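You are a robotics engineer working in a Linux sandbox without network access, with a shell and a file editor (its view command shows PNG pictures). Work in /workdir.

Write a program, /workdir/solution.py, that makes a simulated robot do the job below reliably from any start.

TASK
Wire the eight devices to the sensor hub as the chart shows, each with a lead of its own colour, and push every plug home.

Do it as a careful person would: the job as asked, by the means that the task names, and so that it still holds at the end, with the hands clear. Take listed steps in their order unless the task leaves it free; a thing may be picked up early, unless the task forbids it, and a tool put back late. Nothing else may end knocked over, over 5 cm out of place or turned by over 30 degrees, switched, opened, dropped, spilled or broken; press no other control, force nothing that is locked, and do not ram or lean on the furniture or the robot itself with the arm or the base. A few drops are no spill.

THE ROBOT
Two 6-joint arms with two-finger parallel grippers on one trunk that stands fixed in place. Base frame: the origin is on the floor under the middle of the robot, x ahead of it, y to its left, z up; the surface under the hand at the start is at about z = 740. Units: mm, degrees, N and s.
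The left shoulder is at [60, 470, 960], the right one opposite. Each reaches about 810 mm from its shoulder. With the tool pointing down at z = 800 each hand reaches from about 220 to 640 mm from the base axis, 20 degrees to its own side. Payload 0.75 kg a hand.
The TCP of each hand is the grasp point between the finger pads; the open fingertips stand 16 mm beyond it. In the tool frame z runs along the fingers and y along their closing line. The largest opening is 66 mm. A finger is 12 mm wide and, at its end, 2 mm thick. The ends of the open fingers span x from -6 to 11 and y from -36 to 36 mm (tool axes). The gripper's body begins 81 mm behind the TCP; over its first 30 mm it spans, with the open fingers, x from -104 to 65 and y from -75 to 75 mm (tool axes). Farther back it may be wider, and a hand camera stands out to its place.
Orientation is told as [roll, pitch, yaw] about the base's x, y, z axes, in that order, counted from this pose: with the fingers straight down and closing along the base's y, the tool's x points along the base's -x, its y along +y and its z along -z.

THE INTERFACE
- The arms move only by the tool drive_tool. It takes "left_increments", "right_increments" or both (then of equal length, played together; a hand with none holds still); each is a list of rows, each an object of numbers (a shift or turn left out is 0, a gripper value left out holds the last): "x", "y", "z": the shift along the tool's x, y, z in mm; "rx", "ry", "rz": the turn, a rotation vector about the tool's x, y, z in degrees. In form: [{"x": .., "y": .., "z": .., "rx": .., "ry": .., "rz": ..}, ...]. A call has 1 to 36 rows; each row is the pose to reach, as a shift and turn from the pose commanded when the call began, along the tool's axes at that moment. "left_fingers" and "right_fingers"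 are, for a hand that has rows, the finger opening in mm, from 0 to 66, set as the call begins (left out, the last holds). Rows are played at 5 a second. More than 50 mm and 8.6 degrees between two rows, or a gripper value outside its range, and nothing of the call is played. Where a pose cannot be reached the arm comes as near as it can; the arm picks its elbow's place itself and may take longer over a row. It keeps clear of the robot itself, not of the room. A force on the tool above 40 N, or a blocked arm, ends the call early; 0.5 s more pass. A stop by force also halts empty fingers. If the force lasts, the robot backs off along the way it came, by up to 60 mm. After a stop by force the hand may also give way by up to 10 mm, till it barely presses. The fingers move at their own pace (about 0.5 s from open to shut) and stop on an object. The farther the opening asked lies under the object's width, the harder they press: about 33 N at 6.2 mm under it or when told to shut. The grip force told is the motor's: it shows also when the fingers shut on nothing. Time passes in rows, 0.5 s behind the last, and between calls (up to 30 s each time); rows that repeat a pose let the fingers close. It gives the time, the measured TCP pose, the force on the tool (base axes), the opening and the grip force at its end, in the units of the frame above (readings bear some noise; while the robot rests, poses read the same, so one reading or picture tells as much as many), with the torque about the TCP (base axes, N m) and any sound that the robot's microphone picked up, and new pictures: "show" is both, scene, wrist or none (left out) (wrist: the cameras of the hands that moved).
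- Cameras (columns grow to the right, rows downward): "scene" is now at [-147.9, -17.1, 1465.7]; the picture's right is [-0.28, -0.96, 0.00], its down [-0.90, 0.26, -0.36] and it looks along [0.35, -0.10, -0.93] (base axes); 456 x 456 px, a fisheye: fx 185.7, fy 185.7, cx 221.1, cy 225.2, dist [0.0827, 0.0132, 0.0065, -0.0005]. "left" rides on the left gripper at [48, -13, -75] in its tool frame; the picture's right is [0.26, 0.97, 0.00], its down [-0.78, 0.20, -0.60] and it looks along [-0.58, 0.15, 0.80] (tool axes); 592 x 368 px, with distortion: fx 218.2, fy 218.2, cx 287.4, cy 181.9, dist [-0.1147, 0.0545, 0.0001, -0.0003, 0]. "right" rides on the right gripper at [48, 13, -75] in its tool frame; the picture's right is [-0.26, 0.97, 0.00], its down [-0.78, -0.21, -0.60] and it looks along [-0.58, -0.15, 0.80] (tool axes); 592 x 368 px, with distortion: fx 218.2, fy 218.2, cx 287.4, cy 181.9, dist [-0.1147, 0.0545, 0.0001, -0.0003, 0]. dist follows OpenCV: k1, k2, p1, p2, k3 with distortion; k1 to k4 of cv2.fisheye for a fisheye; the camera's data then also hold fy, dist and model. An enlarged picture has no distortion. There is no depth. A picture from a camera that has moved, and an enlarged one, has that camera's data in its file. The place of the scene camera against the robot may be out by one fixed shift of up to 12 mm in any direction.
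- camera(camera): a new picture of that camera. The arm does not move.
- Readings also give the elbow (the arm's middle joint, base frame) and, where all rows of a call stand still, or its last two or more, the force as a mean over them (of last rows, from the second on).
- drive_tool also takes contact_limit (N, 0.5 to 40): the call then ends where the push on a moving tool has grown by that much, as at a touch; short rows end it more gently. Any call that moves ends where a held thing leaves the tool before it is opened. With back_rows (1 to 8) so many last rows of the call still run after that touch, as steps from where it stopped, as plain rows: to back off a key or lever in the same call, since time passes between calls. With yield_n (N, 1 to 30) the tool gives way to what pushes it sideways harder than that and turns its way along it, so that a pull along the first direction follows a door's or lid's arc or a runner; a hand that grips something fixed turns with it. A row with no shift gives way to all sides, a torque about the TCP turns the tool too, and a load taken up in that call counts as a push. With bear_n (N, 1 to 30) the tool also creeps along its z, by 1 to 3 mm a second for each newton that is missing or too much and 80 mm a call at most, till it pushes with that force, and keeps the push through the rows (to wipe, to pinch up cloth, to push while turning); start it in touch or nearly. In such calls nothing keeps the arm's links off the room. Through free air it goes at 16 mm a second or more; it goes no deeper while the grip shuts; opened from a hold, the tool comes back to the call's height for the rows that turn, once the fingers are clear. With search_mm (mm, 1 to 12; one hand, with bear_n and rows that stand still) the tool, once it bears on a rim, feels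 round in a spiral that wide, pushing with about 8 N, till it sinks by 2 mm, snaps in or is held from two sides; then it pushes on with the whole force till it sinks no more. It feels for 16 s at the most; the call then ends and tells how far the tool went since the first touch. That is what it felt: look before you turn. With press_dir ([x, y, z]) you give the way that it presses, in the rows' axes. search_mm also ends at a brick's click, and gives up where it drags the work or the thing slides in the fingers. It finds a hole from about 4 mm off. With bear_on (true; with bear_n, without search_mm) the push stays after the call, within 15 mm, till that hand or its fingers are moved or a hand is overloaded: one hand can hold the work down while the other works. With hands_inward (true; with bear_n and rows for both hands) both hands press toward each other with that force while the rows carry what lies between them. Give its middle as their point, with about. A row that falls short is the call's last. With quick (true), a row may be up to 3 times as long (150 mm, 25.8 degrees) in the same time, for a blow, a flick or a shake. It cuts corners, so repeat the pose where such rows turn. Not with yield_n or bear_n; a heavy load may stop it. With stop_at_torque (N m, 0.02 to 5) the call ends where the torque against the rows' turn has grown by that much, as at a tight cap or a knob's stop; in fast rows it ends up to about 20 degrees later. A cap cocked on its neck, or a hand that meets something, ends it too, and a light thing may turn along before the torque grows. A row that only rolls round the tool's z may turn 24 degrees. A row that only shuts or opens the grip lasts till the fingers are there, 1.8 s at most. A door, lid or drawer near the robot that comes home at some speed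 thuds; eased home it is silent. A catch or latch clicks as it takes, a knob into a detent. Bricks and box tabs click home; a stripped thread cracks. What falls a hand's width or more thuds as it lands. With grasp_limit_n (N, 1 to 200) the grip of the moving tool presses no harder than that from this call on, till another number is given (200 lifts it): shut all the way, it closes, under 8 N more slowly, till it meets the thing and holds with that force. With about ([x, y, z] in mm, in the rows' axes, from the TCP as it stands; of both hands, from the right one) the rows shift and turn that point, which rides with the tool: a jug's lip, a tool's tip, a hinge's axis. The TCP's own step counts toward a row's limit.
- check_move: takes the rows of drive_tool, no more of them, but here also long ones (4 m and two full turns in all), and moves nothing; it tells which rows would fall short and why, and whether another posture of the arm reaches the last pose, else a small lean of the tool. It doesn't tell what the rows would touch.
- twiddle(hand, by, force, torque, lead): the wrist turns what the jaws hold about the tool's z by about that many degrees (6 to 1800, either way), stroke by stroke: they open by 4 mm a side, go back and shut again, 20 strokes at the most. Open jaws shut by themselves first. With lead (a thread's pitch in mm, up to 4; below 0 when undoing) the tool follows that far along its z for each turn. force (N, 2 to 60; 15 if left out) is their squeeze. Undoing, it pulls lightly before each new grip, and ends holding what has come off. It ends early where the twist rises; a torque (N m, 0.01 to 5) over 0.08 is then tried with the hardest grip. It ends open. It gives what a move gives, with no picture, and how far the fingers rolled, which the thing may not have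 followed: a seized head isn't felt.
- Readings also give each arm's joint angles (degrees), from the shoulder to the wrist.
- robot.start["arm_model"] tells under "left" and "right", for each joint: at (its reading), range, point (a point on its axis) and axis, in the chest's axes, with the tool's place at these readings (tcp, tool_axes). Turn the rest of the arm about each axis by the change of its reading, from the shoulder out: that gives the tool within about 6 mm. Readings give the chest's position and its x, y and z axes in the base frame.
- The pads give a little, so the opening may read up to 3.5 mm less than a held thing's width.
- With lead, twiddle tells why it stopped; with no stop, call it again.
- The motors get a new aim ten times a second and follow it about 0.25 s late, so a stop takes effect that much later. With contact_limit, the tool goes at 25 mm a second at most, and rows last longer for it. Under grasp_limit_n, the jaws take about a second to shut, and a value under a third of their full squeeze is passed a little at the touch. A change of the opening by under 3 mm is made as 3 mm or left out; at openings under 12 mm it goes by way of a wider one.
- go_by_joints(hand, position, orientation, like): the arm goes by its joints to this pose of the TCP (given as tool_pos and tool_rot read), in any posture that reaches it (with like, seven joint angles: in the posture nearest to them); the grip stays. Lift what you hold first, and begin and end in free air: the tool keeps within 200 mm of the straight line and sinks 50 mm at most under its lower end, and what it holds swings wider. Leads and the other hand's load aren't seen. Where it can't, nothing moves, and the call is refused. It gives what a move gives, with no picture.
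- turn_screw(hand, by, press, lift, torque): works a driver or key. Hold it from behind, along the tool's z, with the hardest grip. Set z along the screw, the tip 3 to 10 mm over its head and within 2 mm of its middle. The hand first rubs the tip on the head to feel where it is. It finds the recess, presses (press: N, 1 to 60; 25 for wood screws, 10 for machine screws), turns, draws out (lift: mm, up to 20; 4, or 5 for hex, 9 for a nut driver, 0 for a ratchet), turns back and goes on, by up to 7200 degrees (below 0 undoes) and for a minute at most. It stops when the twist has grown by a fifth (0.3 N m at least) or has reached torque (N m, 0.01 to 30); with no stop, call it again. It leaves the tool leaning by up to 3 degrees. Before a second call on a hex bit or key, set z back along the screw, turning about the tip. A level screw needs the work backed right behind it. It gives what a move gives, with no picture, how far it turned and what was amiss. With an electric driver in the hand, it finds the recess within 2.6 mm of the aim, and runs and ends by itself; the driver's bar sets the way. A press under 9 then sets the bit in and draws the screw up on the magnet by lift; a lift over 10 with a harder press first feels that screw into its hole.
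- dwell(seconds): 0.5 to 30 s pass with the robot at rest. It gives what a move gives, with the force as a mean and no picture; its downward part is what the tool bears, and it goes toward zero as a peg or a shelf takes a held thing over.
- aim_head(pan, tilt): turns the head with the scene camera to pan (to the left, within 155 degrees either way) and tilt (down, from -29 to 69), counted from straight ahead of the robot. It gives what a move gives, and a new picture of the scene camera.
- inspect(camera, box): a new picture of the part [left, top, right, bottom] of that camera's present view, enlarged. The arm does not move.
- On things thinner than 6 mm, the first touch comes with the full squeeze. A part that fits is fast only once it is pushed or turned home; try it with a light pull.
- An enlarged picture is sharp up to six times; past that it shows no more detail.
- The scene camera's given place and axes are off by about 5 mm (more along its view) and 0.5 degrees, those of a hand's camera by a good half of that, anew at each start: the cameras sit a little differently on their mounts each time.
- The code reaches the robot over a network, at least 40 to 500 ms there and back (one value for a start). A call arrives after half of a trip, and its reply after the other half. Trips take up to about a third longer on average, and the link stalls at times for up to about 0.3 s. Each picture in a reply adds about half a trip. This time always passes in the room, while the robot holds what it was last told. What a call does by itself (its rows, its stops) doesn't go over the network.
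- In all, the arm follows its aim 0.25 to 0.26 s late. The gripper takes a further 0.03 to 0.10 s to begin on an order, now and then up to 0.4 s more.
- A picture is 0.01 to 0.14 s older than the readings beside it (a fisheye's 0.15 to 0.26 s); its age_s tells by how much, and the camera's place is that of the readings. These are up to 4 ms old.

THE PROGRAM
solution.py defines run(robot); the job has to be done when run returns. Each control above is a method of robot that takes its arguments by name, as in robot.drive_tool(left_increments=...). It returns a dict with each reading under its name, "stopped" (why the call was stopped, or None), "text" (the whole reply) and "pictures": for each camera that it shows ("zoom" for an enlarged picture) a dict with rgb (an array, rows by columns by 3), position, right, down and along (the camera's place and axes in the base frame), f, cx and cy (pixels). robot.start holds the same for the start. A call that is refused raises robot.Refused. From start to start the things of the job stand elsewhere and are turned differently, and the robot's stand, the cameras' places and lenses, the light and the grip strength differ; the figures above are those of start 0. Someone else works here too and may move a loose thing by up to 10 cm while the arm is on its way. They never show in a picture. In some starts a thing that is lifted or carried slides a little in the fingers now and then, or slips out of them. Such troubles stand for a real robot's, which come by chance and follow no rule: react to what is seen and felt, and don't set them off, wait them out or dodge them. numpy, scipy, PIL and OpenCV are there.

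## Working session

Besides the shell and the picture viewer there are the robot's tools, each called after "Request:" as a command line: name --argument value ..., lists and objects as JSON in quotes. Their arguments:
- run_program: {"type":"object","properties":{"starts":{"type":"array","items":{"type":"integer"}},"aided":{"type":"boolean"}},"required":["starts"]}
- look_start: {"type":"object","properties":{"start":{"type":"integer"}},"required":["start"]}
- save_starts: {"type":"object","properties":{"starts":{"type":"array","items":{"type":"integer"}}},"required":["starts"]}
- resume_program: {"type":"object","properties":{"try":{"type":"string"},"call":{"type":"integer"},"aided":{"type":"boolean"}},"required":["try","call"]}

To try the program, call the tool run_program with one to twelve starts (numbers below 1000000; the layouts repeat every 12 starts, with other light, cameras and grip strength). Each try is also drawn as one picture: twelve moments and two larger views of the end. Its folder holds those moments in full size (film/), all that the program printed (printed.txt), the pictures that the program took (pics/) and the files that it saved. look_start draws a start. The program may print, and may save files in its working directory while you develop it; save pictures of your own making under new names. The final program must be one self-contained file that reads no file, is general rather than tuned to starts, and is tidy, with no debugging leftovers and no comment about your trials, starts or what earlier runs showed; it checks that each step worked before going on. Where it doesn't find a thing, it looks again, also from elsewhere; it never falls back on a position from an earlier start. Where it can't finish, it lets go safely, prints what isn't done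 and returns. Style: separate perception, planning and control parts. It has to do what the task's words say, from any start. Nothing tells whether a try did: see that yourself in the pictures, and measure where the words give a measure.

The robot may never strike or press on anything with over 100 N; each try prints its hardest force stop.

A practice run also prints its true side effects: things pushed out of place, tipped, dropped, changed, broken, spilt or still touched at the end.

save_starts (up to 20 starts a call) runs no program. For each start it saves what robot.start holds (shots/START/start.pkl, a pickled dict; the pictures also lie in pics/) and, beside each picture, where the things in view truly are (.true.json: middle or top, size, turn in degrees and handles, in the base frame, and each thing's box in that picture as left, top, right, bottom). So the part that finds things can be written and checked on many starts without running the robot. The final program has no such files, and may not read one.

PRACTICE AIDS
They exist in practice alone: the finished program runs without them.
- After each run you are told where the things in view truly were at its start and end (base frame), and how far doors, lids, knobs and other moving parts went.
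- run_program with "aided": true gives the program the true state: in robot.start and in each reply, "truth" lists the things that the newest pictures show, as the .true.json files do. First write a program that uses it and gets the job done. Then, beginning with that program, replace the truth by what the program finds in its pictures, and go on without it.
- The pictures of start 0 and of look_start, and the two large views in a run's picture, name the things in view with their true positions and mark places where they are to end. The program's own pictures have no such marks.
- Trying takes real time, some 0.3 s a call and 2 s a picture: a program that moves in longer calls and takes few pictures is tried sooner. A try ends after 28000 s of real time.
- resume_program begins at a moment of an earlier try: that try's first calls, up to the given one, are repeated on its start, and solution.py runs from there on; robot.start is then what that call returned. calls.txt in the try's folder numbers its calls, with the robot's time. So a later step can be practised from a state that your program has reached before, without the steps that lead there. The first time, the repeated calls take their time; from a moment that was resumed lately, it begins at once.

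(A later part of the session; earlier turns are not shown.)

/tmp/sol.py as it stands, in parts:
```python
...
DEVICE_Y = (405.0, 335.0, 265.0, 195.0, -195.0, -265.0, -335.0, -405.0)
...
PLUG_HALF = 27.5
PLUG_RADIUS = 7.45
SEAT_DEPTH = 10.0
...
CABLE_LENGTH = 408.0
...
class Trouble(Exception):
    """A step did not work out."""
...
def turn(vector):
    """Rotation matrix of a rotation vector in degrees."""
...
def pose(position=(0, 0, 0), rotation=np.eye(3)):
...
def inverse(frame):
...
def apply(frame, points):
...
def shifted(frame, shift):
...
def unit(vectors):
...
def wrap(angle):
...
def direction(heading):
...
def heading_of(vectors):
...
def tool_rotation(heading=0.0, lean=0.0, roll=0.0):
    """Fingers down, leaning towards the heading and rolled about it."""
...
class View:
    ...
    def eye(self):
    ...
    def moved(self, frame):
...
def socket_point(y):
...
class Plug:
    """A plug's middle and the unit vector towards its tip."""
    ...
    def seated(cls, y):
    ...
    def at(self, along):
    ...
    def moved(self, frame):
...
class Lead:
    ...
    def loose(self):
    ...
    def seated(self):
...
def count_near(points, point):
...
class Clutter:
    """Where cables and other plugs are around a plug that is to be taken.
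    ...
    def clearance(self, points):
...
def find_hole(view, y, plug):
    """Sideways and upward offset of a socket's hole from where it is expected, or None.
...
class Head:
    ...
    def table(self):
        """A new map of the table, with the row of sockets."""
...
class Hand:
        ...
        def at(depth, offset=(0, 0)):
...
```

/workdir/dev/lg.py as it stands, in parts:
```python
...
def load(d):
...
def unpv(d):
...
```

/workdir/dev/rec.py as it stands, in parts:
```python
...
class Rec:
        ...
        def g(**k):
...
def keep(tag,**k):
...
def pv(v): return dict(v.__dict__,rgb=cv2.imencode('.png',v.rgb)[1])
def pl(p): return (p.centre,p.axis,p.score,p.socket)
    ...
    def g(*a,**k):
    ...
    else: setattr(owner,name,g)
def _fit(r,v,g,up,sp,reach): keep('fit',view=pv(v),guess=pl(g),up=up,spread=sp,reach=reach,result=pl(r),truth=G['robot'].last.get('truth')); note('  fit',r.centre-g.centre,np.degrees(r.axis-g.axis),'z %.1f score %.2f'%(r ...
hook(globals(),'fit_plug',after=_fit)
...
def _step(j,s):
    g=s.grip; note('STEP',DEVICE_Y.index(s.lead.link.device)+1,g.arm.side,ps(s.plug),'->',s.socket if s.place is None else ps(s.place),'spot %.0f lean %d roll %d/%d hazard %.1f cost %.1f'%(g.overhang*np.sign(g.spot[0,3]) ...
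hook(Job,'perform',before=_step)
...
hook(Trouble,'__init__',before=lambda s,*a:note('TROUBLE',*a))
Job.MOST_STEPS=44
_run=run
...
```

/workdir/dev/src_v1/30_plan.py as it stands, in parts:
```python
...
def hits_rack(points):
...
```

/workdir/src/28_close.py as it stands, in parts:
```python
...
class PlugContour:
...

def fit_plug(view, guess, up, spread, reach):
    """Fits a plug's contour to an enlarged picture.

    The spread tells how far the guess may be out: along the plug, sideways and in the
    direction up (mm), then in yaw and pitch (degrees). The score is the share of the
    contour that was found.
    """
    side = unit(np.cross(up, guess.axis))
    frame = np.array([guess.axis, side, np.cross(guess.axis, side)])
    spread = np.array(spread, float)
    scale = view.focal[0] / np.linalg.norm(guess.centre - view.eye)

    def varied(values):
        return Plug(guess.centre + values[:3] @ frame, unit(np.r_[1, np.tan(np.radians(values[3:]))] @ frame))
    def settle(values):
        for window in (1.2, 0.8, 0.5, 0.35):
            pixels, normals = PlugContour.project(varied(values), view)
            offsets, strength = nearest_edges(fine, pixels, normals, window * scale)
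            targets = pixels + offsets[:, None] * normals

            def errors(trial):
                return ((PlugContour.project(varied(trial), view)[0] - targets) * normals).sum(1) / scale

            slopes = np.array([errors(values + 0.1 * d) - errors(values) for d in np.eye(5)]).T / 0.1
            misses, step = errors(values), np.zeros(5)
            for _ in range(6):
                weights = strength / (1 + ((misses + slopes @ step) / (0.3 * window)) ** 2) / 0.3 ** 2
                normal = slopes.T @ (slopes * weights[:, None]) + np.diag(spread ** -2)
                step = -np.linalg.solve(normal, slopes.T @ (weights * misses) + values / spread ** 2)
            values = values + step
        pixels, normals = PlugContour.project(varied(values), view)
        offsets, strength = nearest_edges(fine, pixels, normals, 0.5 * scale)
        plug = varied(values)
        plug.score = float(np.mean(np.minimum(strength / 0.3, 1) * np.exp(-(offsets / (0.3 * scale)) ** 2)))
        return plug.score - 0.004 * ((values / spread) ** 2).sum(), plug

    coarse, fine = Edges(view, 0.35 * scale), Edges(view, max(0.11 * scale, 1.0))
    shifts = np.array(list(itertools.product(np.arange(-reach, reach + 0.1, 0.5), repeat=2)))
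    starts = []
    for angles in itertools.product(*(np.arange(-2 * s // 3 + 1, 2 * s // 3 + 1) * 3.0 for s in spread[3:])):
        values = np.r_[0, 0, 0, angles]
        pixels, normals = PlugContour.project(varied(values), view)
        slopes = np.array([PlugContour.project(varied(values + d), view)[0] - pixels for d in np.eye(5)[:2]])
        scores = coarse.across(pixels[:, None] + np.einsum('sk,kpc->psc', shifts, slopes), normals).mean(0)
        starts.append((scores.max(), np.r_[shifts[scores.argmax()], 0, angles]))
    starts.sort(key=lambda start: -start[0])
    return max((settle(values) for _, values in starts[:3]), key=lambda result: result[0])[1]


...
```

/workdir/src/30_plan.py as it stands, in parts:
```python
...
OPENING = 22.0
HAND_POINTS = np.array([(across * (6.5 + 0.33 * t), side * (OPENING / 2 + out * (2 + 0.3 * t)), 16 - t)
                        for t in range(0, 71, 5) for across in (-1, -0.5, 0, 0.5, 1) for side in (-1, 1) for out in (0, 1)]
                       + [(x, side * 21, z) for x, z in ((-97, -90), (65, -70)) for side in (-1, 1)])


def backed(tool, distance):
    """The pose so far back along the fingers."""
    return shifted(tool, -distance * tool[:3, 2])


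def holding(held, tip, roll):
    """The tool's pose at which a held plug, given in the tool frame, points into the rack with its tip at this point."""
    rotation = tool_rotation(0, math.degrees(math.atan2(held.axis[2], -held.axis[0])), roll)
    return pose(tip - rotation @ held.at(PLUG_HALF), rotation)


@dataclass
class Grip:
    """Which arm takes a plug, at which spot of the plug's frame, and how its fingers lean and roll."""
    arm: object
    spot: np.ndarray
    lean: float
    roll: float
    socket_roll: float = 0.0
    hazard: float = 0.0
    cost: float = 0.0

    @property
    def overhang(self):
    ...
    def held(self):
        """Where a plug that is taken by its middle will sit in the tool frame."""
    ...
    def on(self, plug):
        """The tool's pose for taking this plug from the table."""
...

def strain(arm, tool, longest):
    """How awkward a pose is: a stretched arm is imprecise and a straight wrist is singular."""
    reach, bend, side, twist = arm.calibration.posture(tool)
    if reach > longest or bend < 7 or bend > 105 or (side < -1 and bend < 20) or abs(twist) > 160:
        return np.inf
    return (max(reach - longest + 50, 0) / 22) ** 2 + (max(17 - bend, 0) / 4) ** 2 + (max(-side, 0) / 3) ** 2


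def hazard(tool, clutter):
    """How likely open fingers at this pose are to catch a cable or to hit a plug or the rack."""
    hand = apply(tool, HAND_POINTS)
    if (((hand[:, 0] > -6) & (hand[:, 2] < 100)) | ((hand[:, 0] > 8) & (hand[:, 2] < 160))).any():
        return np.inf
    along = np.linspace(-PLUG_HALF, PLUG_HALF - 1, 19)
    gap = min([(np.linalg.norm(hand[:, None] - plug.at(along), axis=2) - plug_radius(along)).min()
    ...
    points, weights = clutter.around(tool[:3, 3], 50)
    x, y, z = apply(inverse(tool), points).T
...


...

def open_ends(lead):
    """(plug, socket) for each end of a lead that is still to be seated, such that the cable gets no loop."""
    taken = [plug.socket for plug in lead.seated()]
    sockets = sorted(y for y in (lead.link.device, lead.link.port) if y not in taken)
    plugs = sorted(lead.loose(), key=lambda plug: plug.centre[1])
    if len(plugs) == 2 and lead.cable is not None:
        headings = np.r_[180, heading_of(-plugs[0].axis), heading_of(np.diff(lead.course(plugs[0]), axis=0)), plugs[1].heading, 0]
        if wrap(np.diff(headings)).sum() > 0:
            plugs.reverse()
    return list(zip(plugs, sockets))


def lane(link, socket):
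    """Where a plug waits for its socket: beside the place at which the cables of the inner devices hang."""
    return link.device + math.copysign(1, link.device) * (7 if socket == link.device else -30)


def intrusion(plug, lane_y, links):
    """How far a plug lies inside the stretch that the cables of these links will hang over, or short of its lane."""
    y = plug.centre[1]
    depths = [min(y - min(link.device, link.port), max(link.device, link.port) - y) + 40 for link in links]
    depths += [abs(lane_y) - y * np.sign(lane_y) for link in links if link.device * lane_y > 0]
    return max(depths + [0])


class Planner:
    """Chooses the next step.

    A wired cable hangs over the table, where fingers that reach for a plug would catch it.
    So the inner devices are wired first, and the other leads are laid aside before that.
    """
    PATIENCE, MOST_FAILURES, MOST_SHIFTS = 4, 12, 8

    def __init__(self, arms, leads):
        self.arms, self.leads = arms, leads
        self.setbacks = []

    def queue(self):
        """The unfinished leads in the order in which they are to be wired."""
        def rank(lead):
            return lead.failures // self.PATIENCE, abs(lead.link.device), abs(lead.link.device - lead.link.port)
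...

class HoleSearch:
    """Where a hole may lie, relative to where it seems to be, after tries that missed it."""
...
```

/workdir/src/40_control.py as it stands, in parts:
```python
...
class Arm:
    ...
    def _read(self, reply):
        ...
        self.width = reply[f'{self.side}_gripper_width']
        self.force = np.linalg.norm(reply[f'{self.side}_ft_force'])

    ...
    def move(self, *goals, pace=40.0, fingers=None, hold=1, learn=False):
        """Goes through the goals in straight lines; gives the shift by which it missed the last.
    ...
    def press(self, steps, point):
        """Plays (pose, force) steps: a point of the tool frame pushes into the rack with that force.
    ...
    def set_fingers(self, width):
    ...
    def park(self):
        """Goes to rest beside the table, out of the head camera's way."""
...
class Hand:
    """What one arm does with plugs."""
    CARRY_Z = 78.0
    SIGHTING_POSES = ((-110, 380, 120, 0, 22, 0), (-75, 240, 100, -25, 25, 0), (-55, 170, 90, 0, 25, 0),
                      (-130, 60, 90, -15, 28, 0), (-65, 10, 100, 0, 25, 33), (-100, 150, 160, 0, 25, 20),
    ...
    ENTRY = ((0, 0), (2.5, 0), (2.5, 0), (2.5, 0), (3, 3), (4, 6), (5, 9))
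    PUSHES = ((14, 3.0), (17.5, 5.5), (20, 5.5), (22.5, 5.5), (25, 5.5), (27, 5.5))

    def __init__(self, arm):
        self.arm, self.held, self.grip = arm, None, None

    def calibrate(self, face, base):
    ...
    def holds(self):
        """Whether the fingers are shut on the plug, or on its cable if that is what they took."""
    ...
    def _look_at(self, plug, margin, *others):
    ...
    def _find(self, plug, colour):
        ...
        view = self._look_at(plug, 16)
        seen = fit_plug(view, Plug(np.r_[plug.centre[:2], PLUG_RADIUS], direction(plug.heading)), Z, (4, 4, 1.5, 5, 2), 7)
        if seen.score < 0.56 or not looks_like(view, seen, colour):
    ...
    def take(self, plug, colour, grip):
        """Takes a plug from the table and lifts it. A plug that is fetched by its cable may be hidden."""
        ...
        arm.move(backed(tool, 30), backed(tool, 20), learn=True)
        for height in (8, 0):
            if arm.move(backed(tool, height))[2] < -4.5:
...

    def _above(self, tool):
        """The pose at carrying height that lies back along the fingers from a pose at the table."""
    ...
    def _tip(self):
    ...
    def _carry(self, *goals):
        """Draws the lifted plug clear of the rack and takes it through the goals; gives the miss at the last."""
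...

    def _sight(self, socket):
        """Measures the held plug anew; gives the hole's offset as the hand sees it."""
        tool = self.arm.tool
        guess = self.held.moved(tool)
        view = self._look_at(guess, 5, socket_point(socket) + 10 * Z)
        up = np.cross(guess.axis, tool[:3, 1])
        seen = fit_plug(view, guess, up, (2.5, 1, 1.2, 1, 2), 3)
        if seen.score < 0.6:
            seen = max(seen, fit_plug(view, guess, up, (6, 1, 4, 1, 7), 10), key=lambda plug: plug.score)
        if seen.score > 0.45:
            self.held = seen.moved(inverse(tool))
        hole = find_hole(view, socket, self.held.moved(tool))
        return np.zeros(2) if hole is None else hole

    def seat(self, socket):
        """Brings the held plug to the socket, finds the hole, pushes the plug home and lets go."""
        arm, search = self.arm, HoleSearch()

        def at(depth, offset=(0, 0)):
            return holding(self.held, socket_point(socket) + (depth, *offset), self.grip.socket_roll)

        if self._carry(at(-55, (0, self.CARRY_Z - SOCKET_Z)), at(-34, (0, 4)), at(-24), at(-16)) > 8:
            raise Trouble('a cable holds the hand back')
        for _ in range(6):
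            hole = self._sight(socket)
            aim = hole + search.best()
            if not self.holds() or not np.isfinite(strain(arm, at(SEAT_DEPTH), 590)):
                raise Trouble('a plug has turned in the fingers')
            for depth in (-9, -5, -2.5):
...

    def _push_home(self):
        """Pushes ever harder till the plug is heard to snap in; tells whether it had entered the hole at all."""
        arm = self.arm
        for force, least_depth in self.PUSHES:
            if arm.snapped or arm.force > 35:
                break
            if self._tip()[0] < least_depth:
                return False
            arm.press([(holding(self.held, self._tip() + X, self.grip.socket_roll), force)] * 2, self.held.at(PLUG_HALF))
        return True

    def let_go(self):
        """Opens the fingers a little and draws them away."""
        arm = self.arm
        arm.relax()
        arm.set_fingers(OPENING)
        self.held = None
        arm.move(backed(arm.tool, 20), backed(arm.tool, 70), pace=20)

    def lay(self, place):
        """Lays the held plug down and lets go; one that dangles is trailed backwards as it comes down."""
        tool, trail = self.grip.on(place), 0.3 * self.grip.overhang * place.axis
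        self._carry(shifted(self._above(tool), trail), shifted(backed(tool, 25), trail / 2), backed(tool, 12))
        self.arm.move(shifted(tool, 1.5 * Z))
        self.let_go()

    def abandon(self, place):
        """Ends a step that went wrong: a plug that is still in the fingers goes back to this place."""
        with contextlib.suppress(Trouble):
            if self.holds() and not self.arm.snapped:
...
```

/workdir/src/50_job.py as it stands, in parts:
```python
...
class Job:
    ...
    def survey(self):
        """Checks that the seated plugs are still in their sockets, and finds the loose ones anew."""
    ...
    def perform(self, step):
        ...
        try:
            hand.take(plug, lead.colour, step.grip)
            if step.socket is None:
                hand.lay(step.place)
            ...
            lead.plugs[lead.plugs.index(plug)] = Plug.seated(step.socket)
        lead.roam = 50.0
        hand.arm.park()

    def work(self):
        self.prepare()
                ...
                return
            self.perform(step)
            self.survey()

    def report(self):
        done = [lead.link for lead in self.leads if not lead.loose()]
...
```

```bash
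cd /workdir; cp -r src dev/src_v2; python - <<'E'
import re
p='src/30_plan.py'; s=open(p).read()
a=s.index('HAND_POINTS = '); b=s.index('def backed')
s=s[:a]+'''HAND_POINTS = np.array([
    *((across * (6.5 + 0.33 * t), side * (OPENING / 2 + out * (2 + 0.3 * t)), 16 - t)
      for t in range(0, 71, 5) for across in (-1, -0.5, 0, 0.5, 1) for side in (-1, 1) for out in (0, 1)),
    *itertools.product((-35, 0, 35), np.linspace(-75, 75, 11), (-111, -96, -81)),
    *itertools.product(np.linspace(-104, 65, 25), (-21, 0, 21), (-111, -81))])


'''+s[b:]
a=s.index('@dataclass\nclass Step'); b=s.index('def strain')
s=s[:a]+'''@dataclass
class Step:
    """A plug is to be seated in a socket, or else to be laid at a better place."""
    lead: Lead
    plug: Plug
    grip: Grip
    socket: float = None
    place: Plug = None
    lodged: bool = False


'''+s[b:]
a=s.index('def hazard'); b=s.index('    along = np.linspace(-PLUG_HALF, PLUG_HALF - 1, 19)')
s=s[:a]+'''def hits_rack(tool, margin):
    """Whether the hand comes this near to the rack's face or to what stands on top of the devices."""
    x, y, z = apply(tool, HAND_POINTS).T
    at_device = np.abs(y[:, None] - DEVICE_Y).min(1) < 18 + margin
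    return ((x > -margin) & (z < 100 + margin) | at_device & (x > 12 - margin) & (z < 155 + margin)).any()


def hazard(tool, clutter):
    """How likely open fingers at this pose are to catch a cable or to hit a plug or the rack."""
    if hits_rack(tool, 7):
        return np.inf
    hand = apply(tool, HAND_POINTS)
'''+s[b:]
a=s.index('def open_ends'); b=s.index('class HoleSearch')
s=s[:a]+'''def open_ends(lead):
    """(plug, socket) for each end of a lead that is still to be seated, such that the cable gets no loop.

    The device's end comes first.
    """
    taken = [plug.socket for plug in lead.seated()]
    sockets = sorted(y for y in (lead.link.device, lead.link.port) if y not in taken)
    plugs = sorted(lead.loose(), key=lambda plug: plug.centre[1])
    if len(plugs) == 2 and lead.cable is not None:
        headings = np.r_[180, heading_of(-plugs[0].axis), heading_of(np.diff(lead.course(plugs[0]), axis=0)), plugs[1].heading, 0]
        if wrap(np.diff(headings)).sum() > 0:
            plugs.reverse()
    return sorted(zip(plugs, sockets), key=lambda end: end[1] != lead.link.device)


def lane(link, socket):
    """Where a plug waits for its socket: in front of the device, or between that and the next one inwards."""
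    return link.device if socket == link.device else link.device - math.copysign(35, link.device)


def intrusion(y, links):
    """How far a place lies inside the stretch that the cables of these links will hang over, with a margin."""
    return np.max([0 * y] + [np.minimum(y - min(link.device, link.port), max(link.device, link.port) - y) + 35
                             for link in links], 0)


class Planner:
    """Chooses the next step.

    A wired cable hangs over the table, where fingers that reach for a plug would catch it.
    So the inner devices are wired first. An outer lead that lies in their way is plugged
    into its device before that, and its other plug is laid aside.
    """
    PATIENCE, MOST_FAILURES, MOST_SHIFTS = 4, 12, 6
    TOLERATED_INTRUSION, TOLERATED_HAZARD = 12.0, 2.5

    def __init__(self, arms, leads):
        self.arms, self.leads = arms, leads
        self.setbacks = []

    def queue(self):
        """The unfinished leads in the order in which they are to be wired."""
        def rank(lead):
            return lead.failures // self.PATIENCE, abs(lead.link.device), abs(lead.link.device - lead.link.port)

        return sorted((lead for lead in self.leads if lead.loose() and lead.failures < self.MOST_FAILURES), key=rank)

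    def next_step(self, table):
        """What to do next for the first lead of the queue, or None if none of its plugs can be taken."""
        queue = self.queue()
        for count in range(len(queue) - 1, 0, -1):
            step = self._make_room(queue[count], [lead.link for lead in queue[:count]], table)
            if step:
                return step
        lead = queue[0]
        for plug, socket in open_ends(lead):
            step = plug.score and self._advance(lead, plug, socket, Clutter(table, self.leads, plug))
            if step:
                return step
        return None

    def _make_room(self, lead, links, table):
        """The step that gets a plug of this lead out of the way of the links, if there is need for it."""
        def in_way(plug, of):
            return plug.score > 0 and intrusion(plug.centre[1], of) > self.TOLERATED_INTRUSION

        if not any(in_way(plug, links) for plug in lead.loose()):
            return None
        harmless = not any(in_way(plug, [lead.link]) for other in self.leads if other is not lead for plug in other.loose())
        for plug, socket in (end for end in open_ends(lead) if end[0].score):
            clutter = Clutter(table, self.leads, plug)
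            if (socket == lead.link.device or harmless) and lead.failures < self.PATIENCE:
                step = self._wiring(lead, plug, socket, clutter)
                if step and step.grip.hazard < self.TOLERATED_HAZARD:
                    return step
            if in_way(plug, links) and lead.shifts < self.MOST_SHIFTS:
                step = self._shift(lead, plug, socket, clutter, links)
                if step and intrusion(step.place.centre[1], links) < intrusion(plug.centre[1], links) - 9:
                    return step
        return None

    def _advance(self, lead, plug, socket, clutter):
        """Seats the plug, unless it is safer to fetch it out into the open first."""
        wiring, allowed = self._wiring(lead, plug, socket, clutter), self.TOLERATED_HAZARD + 0.3 * lead.shifts
        if wiring and wiring.grip.hazard < allowed:
            return wiring
        shift = self._shift(lead, plug, socket, clutter, [])
        return wiring if wiring and (not shift or wiring.grip.hazard < shift.grip.hazard + allowed) else shift

    def _grips(self, plug, spot, leans, clutter):
        """The ways in which a plug can be taken at a spot."""
        for arm, lean, roll in itertools.product(self.arms, leans, (0, -8, 8)):
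            grip = Grip(arm, spot, lean, roll)
            tool = grip.on(plug)
            grip.cost = strain(arm, tool, 586) + (roll / 6) ** 2
            if np.isfinite(grip.cost):
                grip.hazard = hazard(tool, clutter) + 2 * count_near(self.setbacks, (plug.frame @ spot)[:3, 3])
                grip.cost += grip.hazard
            if np.isfinite(grip.cost):
                yield grip

    def _wiring(self, lead, plug, socket, clutter):
        """The best way for one arm both to take the plug and to seat it, or None."""
        options = []
        for grip in self._grips(plug, np.eye(4), (16, 19, 22, 25, 28, 32, 36), clutter):
            for roll in -grip.arm.sign * np.array([0, 8, 16, 23, 29, 35]):
                tool = holding(grip.held(), socket_point(socket) + SEAT_DEPTH * X, roll)
                cost = grip.cost + strain(grip.arm, tool, 570) + (roll / 25) ** 2 + ((grip.lean - 24) / 8) ** 2
                if np.isfinite(cost) and not hits_rack(tool, 2):
                    options.append(replace(grip, socket_roll=roll, cost=cost))
        best = min(options, key=lambda grip: grip.cost, default=None)
        return best and Step(lead, plug, best, socket=socket)

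    def _shift(self, lead, plug, socket, clutter, links):
        """The best way to take a plug, if need be by its cable, and to lay it at a free place, or None."""
        course = lead.course(plug)
        spots = [pose(along * X) for along in (0, 11, -9, -22)]
        spots += [inverse(plug.frame) @ pose((*course[k, :2], 0), turn(heading_of(course[k - 2] - course[k + 2]) * Z))
                  for k in (3, 6, 10, 15, 20, 27, 35) if k + 2 < len(course)]
        grips = [replace(grip, cost=grip.cost + math.sqrt(grip.overhang) / 3 + ((grip.lean - 12) / 16) ** 2)
                 for spot in spots for grip in self._grips(plug, spot, (0, 10, 18, 26, 34), clutter)]
        places = self._places(lead, plug, lane(lead.link, socket), clutter, links)
        options = [(grip.cost + cost + strain(arm, grip.on(place), 586), Step(lead, plug, grip, place=place))
                   for arm in self.arms for grip in sorted((g for g in grips if g.arm is arm), key=lambda g: g.cost)[:4]
                   for cost, place in places if not hits_rack(grip.on(place), 7)]
        return min((option for option in options if np.isfinite(option[0])), key=lambda option: option[0], default=(0, None))[1]

    @staticmethod
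    def _places(lead, plug, y, clutter, links):
        """(cost, place) for the freest places near a lane that suit the cable, the best of each strip of the table."""
        centres = np.moveaxis(np.mgrid[-270:-79:10, -448:449:4, PLUG_RADIUS:PLUG_RADIUS + 1], 0, -1).reshape(-1, 3)
        course = lead.course(plug)
        bight = course[45] if len(course) > 45 else plug.centre - 200 * X
        axes = direction(np.clip(heading_of(centres - bight), -35, 35))
        gaps = clutter.clearance(centres + np.multiply.outer(np.arange(-28, 21, 8), axes)).min(0)
        slack = np.linalg.norm(plug.centre - bight) - np.linalg.norm(centres - bight, axis=1)
        costs = ((np.maximum(21 - gaps, 0) / 3) ** 2 + np.abs(centres[:, 1] - y) / 10 + ((centres[:, 0] + 125) / 55) ** 2
                 + np.maximum(slack, 0) / 40 + 3 * (np.linalg.norm(centres - plug.centre, axis=1) < 15)
                 + np.clip(intrusion(centres[:, 1], links) - 4, 0, 30) / 5)
        for anchor in lead.seated():
            span = np.linalg.norm(centres - PLUG_HALF * axes - anchor.at(-PLUG_HALF), axis=1)
            costs[span > CABLE_LENGTH - 70] = np.inf
        order = np.argsort(costs)
        best = order[np.unique(centres[order, 1] // 64, return_index=True)[1]]
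        return [(costs[k], Plug(centres[k], axes[k])) for k in best]


'''+s[b:]
open(p,'w').write(s)

p='src/28_close.py'; s=open(p).read()
s=s.replace('''    direction up (mm), then in yaw and pitch (degrees). The score is the share of the
    contour that was found.''','''    direction up (mm), then in yaw and pitch (degrees). The score is the share of the
    contour that was found, less a little for straying from the guess.''')
s=s.replace('''        plug = varied(values)
        plug.score = float(np.mean(np.minimum(strength / 0.3, 1) * np.exp(-(offsets / (0.3 * scale)) ** 2)))
        return plug.score - 0.004 * ((values / spread) ** 2).sum(), plug
''','''        share = np.mean(np.minimum(strength / 0.3, 1) * np.exp(-(offsets / (0.3 * scale)) ** 2))
        return replace(varied(values), score=float(share - 0.004 * ((values / spread) ** 2).sum()))
''')
s=s.replace("def fit_plug(view, guess, up, spread, reach):","def fit_plug(view, guess, up, spread):")
s=s.replace("shifts = np.array(list(itertools.product(np.arange(-reach, reach + 0.1, 0.5), repeat=2)))",
 "shifts = np.array(list(itertools.product(*(np.arange(-n, n + 1) / 2 for n in np.round(3.5 * spread[:2])))))")
s=s.replace("    return max((settle(values) for _, values in starts[:3]), key=lambda result: result[0])[1]","    return max((settle(values) for _, values in starts[:3]), key=lambda plug: plug.score)")
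open(p,'w').write(s)
E
bash dev/mk.sh dev/rec.py
cat > dev/f1.py <<'E'
exec(open('dev/lg.py').read())
import re
# offline test of held fits with an anchored lateral offset
for s in sys.argv[2:]:
    d=f'runs/{sys.argv[1]}_start{s}'; E=[e for e in load(d) if e['tag']=='fit' and e['spread'][1]==1 and e['reach']==3]
    steps=[(int(l.split()[0]),l.split()[4]) for l in open(d+'/out.txt') if 'STEP' in l]
    lat={'left':[],'right':[]}; last=None; print('==',s)
    for e in E:
        st=max(x for x in steps if x[0]<=e['n']); v=unpv(e['view']); C=inverse(v.pose); g=Plug(*e['guess'][:2]).moved(C)
        first=st!=last
        if first:
            side=unit(C[:3,:3]@np.cross(e['up'],e['guess'][1])); g0=g; held=g; last=st
        L=lat[st[1]]; off,yaw=np.median(L,0) if L else (0,0)
        c=held.centre+side*(off-(held.centre-g0.centre)@side); a=unit(held.axis+side*(yaw-held.axis@side))
        guess=Plug(c,a).moved(v.pose); up=np.cross(guess.axis,v.pose[:3,:3]@side)
        ls=0.5 if len(L)>1 else 1.0
        r1=fit_plug(v,guess,up,(2,ls,1.2,1,2)); r2=fit_plug(v,guess,up,(6,ls,3,1,7))
        r=r2 if r2.score>r1.score+0.03 else r1
        h=r.moved(C)
        if r.score>0.45: held=h
        if r.score>0.62: L.append(((h.centre-g0.centre)@side,h.axis@side))
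        def desc(r):
            h=r.moved(C); u=np.cross(g0.axis,side); dd=h.centre-g0.centre
            return '%5.1f %4.1f %5.1f y%4.1f p%5.1f s%.2f'%(dd@g0.axis,dd@side,dd@u,np.degrees(h.axis@side),np.degrees(h.axis@u),r.score)
        old=[x for x in load(d) if x['tag']=='fit' and x['n']==e['n']] if 0 else None
        if not first or r.score<0.62 or r is r2: print(e['n'],st[1][0],'*' if first else ' ',desc(r1),'|',desc(r2),'| old',desc(Plug(*e['result'][:3])))
E
time python dev/f1.py 018 26 33 29
```

```text
== 26
489 r     0.0  0.4  -0.6 y 0.1 p -1.5 s0.60 |   1.4  0.4  -1.4 y 0.5 p -3.6 s0.65 | old   1.3  0.4  -0.5 y 0.6 p  0.1 s0.59
501 r     1.5  0.3  -1.5 y 0.4 p -3.8 s0.64 |   8.5  0.5   0.1 y-0.6 p-10.6 s0.59 | old  11.2  4.5   2.1 y 0.7 p  8.9 s0.52
514 r     2.2  0.3  -2.4 y 0.1 p -5.7 s0.61 |   1.9  0.4  -2.3 y-0.0 p -7.4 s0.60 | old   3.0  0.2  -2.5 y 0.6 p -0.7 s0.56
526 r     2.9  0.2  -2.9 y 0.1 p -7.5 s0.64 |  13.5  0.0  -3.8 y-0.8 p-17.3 s0.57 | old  11.4  4.2   0.6 y 1.1 p 10.3 s0.54
533 r     3.2  0.3  -3.1 y-0.6 p -7.3 s0.63 |  -2.2  0.2  -3.7 y-0.6 p-15.0 s0.60 | old   1.4  0.3  -3.1 y 0.4 p  6.6 s0.50
820 r    -0.2  0.3   0.3 y 0.1 p -3.5 s0.67 |  -0.4  0.4   0.6 y 0.0 p -5.3 s0.72 | old   0.5  0.4   1.5 y 0.5 p -1.3 s0.68
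833 r    -0.6  0.4   0.7 y-0.0 p -6.5 s0.71 |  -0.7  0.4   0.8 y-0.0 p -6.6 s0.72 | old   0.5  0.4   1.6 y 0.3 p -2.2 s0.67
845 r    -0.6  0.3   0.6 y-0.1 p -7.6 s0.72 |  -0.7  0.4   0.7 y-0.1 p -7.7 s0.72 | old  -0.3  0.3   1.0 y-0.2 p -6.4 s0.67
876 r     1.5  0.3  -0.8 y 0.2 p -2.1 s0.68 |   1.1  0.3  -1.4 y 0.2 p -4.3 s0.71 | old   1.5  0.3  -0.8 y 0.2 p -2.1 s0.68
== 33
458 l     0.8  0.5  -0.4 y 0.2 p  1.5 s0.72 |   0.9  0.5  -0.5 y 0.1 p  1.6 s0.72 | old   1.1  0.5  -0.7 y 0.1 p  1.8 s0.73
590 l     0.6  0.4   0.8 y-0.0 p  0.0 s0.78 |   0.2  0.4   0.9 y-0.0 p  0.5 s0.76 | old   0.7  0.4   0.8 y-0.0 p  0.0 s0.78
== 29
263 r *  -1.0 -0.2  -0.4 y-0.2 p -0.0 s0.50 |   6.0  0.3   1.2 y-1.1 p  6.0 s0.69 | old  -1.1 -0.2  -0.3 y-0.2 p -0.2 s0.50
270 r     6.1  0.2   1.1 y-0.9 p  6.2 s0.70 |   6.2  0.2   1.0 y-0.9 p  6.3 s0.70 | old   6.1  0.2   1.1 y-1.0 p  6.2 s0.70
276 r     5.5  0.3   0.8 y-0.7 p  6.0 s0.67 |   5.4  0.3   0.9 y-0.7 p  5.9 s0.66 | old   5.4  0.3   0.9 y-0.7 p  5.9 s0.67
283 r     5.4  0.3   1.1 y-0.5 p  7.3 s0.71 |   5.4  0.3   1.1 y-0.5 p  7.3 s0.72 | old   5.4  0.3   1.1 y-0.5 p  7.3 s0.72
289 r     5.4  0.3   1.1 y-0.5 p  7.4 s0.68 |   5.4  0.3   1.1 y-0.5 p  7.4 s0.68 | old   5.3  0.4   1.1 y-0.5 p  7.3 s0.68
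296 r     5.2  0.3   1.2 y-0.6 p  8.2 s0.67 |   5.2  0.3   1.3 y-0.6 p  8.2 s0.66 | old   5.3  0.3   1.1 y-0.6 p  8.3 s0.67
335 r *   3.5  0.2   0.3 y-2.0 p -1.9 s0.51 |   6.4  0.4   1.2 y-0.4 p  5.8 s0.70 | old  -0.3 -0.3  -0.8 y-0.3 p -2.0 s0.50
341 r     6.0  0.2   0.9 y-0.5 p  5.8 s0.67 |   5.8  0.2   1.1 y-0.6 p  5.8 s0.67 | old   5.9  0.2   1.0 y-0.6 p  5.8 s0.67
348 r     5.9  0.3   1.0 y-0.4 p  6.3 s0.67 |   6.0  0.3   1.0 y-0.5 p  6.3 s0.67 | old   5.7  0.3   1.1 y-0.5 p  6.1 s0.67
356 r     5.8  0.2   0.9 y-0.6 p  4.3 s0.64 |   5.3  0.3   1.1 y-0.6 p  3.6 s0.65 | old   5.9  0.2   0.8 y-0.5 p  4.3 s0.65
363 r     5.7  0.3   0.9 y-0.4 p  4.1 s0.67 |   5.5  0.3   0.9 y-0.5 p  4.0 s0.67 | old   5.7  0.3   0.9 y-0.5 p  4.1 s0.67
390 r *   2.9  0.7   1.1 y-0.4 p -1.9 s0.55 |   9.2  0.6  -0.6 y-0.3 p  2.5 s0.60 | old   2.6  0.6   0.9 y 0.6 p -0.4 s0.54
396 r     6.1  0.6  -1.5 y-0.5 p  4.5 s0.53 |  10.8  1.1   2.2 y-0.1 p  9.1 s0.68 | old  10.7  1.1   2.2 y-0.1 p  9.0 s0.69
403 r    10.1  1.1   2.5 y-0.2 p 10.3 s0.61 |  10.0  1.1   2.6 y-0.2 p 10.2 s0.61 | old  10.1  1.2   2.7 y-0.2 p  9.4 s0.65
647 r *   2.4 -0.1   0.8 y-0.4 p -1.9 s0.48 |   4.7 -0.1   1.5 y-1.0 p  1.0 s0.52 | old   0.3 -0.5   1.0 y 0.5 p  0.8 s0.54
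654 r     6.6  0.9   1.2 y-0.5 p -1.7 s0.51 |   9.6 -0.2   4.7 y-1.3 p-12.7 s0.61 | old   8.1  1.8   3.5 y-1.5 p-11.4 s0.52
666 r     9.1  1.1   3.8 y 0.7 p-15.0 s0.64 |  14.7  1.0   2.4 y 0.0 p-24.3 s0.64 | old  10.1  1.7   2.7 y-1.3 p-10.1 s0.65
real	0m22.598s
user	0m22.356s
sys	0m0.280s
```

```bash
cd /workdir; python - <<'E'
p='src/40_control.py'; s=open(p).read()
s=s.replace("self.force = np.linalg.norm(reply[f'{self.side}_ft_force'])","self.force = np.array(reply[f'{self.side}_ft_force'])")
s=s.replace("    CARRY_Z = 78.0\n","    CARRY_Z, RELEASE_Z = 78.0, 18.0\n")
s=s.replace("    PUSHES = ((14, 3.0), (17.5, 5.5), (20, 5.5), (22.5, 5.5), (25, 5.5), (27, 5.5))\n",
"    PUSHES = ((14, 0), (17.5, 0), (20, 0), (22.5, 0), (25, 0), (23, 2), (23, 4), (26, 1), (27, 0))\n")
s=s.replace("        self.arm, self.held, self.grip = arm, None, None\n","        self.arm, self.held, self.grip, self.sideways = arm, None, None, []\n")
s=s.replace("Z, (4, 4, 1.5, 5, 2), 7)","Z, (2.5, 2.5, 1.5, 5, 2))")
a=s.index("        for height in (8, 0):"); b=s.index("    def _above(self")
s=s[:a]+'''        self._touch_down(tool)
        held = plug.moved(inverse(arm.tool))
        self._shut(Plug(held.centre * (1, 0, 1), unit(held.axis * (1, 0, 1))))
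        arm.move(backed(tool, 15), self._above(tool), pace=20)

    def retake(self, socket, grip):
        """Takes hold of a plug that has stayed in a socket without snapping in, and draws it out."""
        arm, self.grip = self.arm, grip
        arm.snapped = False
        tool = holding(grip.held(), socket_point(socket) + 0.6 * SEAT_DEPTH * X, grip.socket_roll)
        arm.move(backed(tool, 110), backed(tool, 45), backed(tool, 30), fingers=OPENING, hold=2, learn=True)
        arm.move(backed(tool, 10), tool, pace=10)
        self._shut(grip.held())
        arm.move(shifted(tool, -30 * X), pace=10)

    def _touch_down(self, tool):
        """Lowers the open fingers in short steps till they touch; that has to be the table, where this pose has them."""
        arm, idle = self.arm, self.arm.force[2]
        for height in (12, 8, 4, 0, -2, -4):
            arm.move(backed(tool, height))
            if arm.force[2] > idle + 3.5:
                break
        if arm.tool[2, 3] > tool[2, 3] + 4.5:
            raise Trouble('the fingers landed on something')

    def _shut(self, held):
        self.held = held
        self.arm.set_fingers(0)
        if not self.holds():
            raise Trouble('the fingers missed a plug')

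'''+s[b:]
a=s.index("    def _sight(self"); b=s.index("    def seat(self")
s=s[:a]+'''    def _sight(self, socket):
        """Measures the held plug anew; gives the hole's offset as the hand sees it.

        A plug can slide and tip between the fingers, but sideways it sits where the others did.
        """
        tool, leeway = self.arm.tool, 0.5 if len(self.sideways) > 1 else 1.0
        self.held.centre[1], self.held.axis[1] = np.median(self.sideways or [(0, 0)], 0)
        guess = self.held.moved(tool)
        view = self._look_at(guess, 5, socket_point(socket) + 10 * Z)
        near, far = (fit_plug(view, guess, np.cross(guess.axis, tool[:3, 1]), spread)
                     for spread in ((2, leeway, 1.2, 1, 2), (6, leeway, 3, 1, 7)))
        seen = far if far.score > near.score + 0.03 else near
        if seen.score > 0.45:
            self.held = seen.moved(inverse(tool))
        if seen.score > 0.62:
            self.sideways.append((self.held.centre[1], self.held.axis[1]))
        hole = find_hole(view, socket, self.held.moved(tool))
        return np.zeros(2) if hole is None else hole

    def _holds_well(self, seated):
        """Whether the plug sits so in the fingers that the hand can get to the pose that seats it."""
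        meant = self.grip.held()
        return (self.holds() and abs((self.held.centre - meant.centre) @ meant.axis) < 7
                and np.isfinite(strain(self.arm, seated, 590)) and not hits_rack(seated, -3))

'''+s[b:]
s=s.replace("""            if not self.holds() or not np.isfinite(strain(arm, at(SEAT_DEPTH), 590)):
                raise Trouble('a plug has turned in the fingers')""","""            if not self._holds_well(at(SEAT_DEPTH)):
                raise Trouble('a plug has shifted in the fingers')""")
s=s.replace("        for _ in range(6):\n            hole = self._sight","        for _ in range(5):\n            hole = self._sight")
a=s.index("    def _push_home(self"); b=s.index("    def let_go(self")
s=s[:a]+'''    def _push_home(self):
        """Pushes ever harder, at last with some rocking, till the plug is heard to snap in.

        Tells whether it had entered the hole at all.
        """
        arm, force = self.arm, self.ENTRY[-1][1]
        for wanted, rocking in self.PUSHES:
            tip = self._tip()
            if arm.snapped or tip[0] > SEAT_DEPTH + 6:
                break
            if tip[0] < np.interp(wanted, (14, 20), (3.0, 5.7)):
                return False
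            force = min(wanted, force + 35 - np.linalg.norm(arm.force))
            arm.press([(holding(self.held, tip + X, self.grip.socket_roll, rocking), force)] * 2, self.held.at(PLUG_HALF))
        return True

'''+s[b:]
a=s.index("    def lay(self"); b=s.index("    def abandon(self")
s=s[:a]+'''    def lay(self, place):
        """Brings the held plug down and lets go, with the fingers still above whatever lies there.

        A plug that dangles is trailed backwards as it comes down.
        """
        tool, trail = self.grip.on(place), 0.3 * self.grip.overhang * place.axis
        self._carry(shifted(self._above(tool), trail), shifted(tool, 35 * Z + trail / 2), shifted(tool, self.RELEASE_Z * Z))
        self.let_go()

'''+s[b:]
open(p,'w').write(s)

p='src/30_plan.py'; s=open(p).read()
s=s.replace("def holding(held, tip, roll):","def holding(held, tip, roll, pitch=0.0):")
s=s.replace("rotation = tool_rotation(0, math.degrees(math.atan2(held.axis[2], -held.axis[0])), roll)","rotation = tool_rotation(0, math.degrees(math.atan2(held.axis[2], -held.axis[0])) + pitch, roll)")
open(p,'w').write(s)

p='src/50_job.py'; s=open(p).read()
s=s.replace("""            hand.take(plug, lead.colour, step.grip)
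""","""            if step.lodged:
                hand.retake(step.socket, step.grip)
            else:
                hand.take(plug, lead.colour, step.grip)
""")
s=s.replace("""        lead.roam = 50.0
        hand.arm.park()
""","""        lead.roam = 50.0
        hand.arm.park()
        self.survey()
""")
s=s.replace("""            self.perform(step)
            self.survey()
""","""            self.perform(step)
            if step.socket is not None and step.plug in step.lead.plugs and step.socket not in self.table.empty_sockets:
                self.perform(replace(step, lodged=True))
""")
open(p,'w').write(s)

p='dev/rec.py'; s=open(p).read()
s=s.replace("def _fit(r,v,g,up,sp,reach): keep('fit',view=pv(v),guess=pl(g),up=up,spread=sp,reach=reach,","def _fit(r,v,g,up,sp): keep('fit',view=pv(v),guess=pl(g),up=up,spread=sp,")
s=s.replace("g.socket_roll,g.hazard,g.cost))","g.socket_roll,g.hazard,g.cost),'LODGED' if s.lodged else '')")
s=s.replace("Job.MOST_STEPS=44","Job.MOST_STEPS=40")
open(p,'w').write(s)
E
bash dev/mk.sh dev/rec.py
python - <<'E'
import os; os.chdir('/workdir')
exec(open('dev/lg.py').read())
for s in range(26,34):
    d=f'runs/018_start{s}'; E=[e for e in load(d) if e['tag']=='fit' and e['spread'][1]==4]
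    bad={int(l.split()[0]) for l in open(d+'/out.txt') if 'not where' in l}
    print(s,'ok min',np.sort([e['result'][2] for e in E if e['n'] not in bad])[:5],'max shift',np.sort([np.linalg.norm(e['result'][0]-e['guess'][0]) for e in E if e['n'] not in bad and e['result'][2]>.6])[-4:],'rejected',[(e['n'],round(e['result'][2],2)) for e in E if e['n'] in bad])
E
```

```text
26 ok min [0.39 0.43 0.45 0.6  0.64] max shift [4.47 4.53 4.72 5.63] rejected []
27 ok min [0.58 0.65 0.73 0.76 0.76] max shift [3.65 3.78 3.85 4.95] rejected []
28 ok min [0.72 0.72 0.73 0.74 0.74] max shift [3.57 3.57 3.7  4.21] rejected [(114, 0.56), (123, 0.54), (275, 0.3)]
29 ok min [0.3  0.31 0.33 0.54 0.58] max shift [3.57 3.67 3.75 4.19] rejected [(319, 0.55), (456, 0.38), (540, 0.45), (687, 0.53), (696, 0.49), (813, 0.49), (822, 0.49), (831, 0.48)]
30 ok min [0.59 0.61 0.69 0.71 0.72] max shift [4.48 4.57 5.94 5.95] rejected []
31 ok min [0.7  0.73 0.73 0.73 0.73] max shift [3.48 3.63 3.69 5.43] rejected []
32 ok min [0.71 0.72 0.73 0.73 0.73] max shift [3.38 3.72 3.89 6.92] rejected []
33 ok min [0.33 0.43 0.48 0.59 0.61] max shift [5.58 6.54 7.2  8.61] rejected [(365, 0.36), (414, 0.4), (476, 0.36), (497, 0.42), (506, 0.43)]
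```

```bash
cd /workdir; python dev/d1.py runs/018_start28 114,123,275; cp /tmp/m.png /tmp/m1.png; python dev/d1.py runs/018_start29 319,687,813; python -c "
import cv2,numpy as np; cv2.imwrite('/tmp/m.png',np.vstack([cv2.imread('/tmp/m1.png'),cv2.imread('/tmp/m.png')]))"
```

```text
(no output)
```

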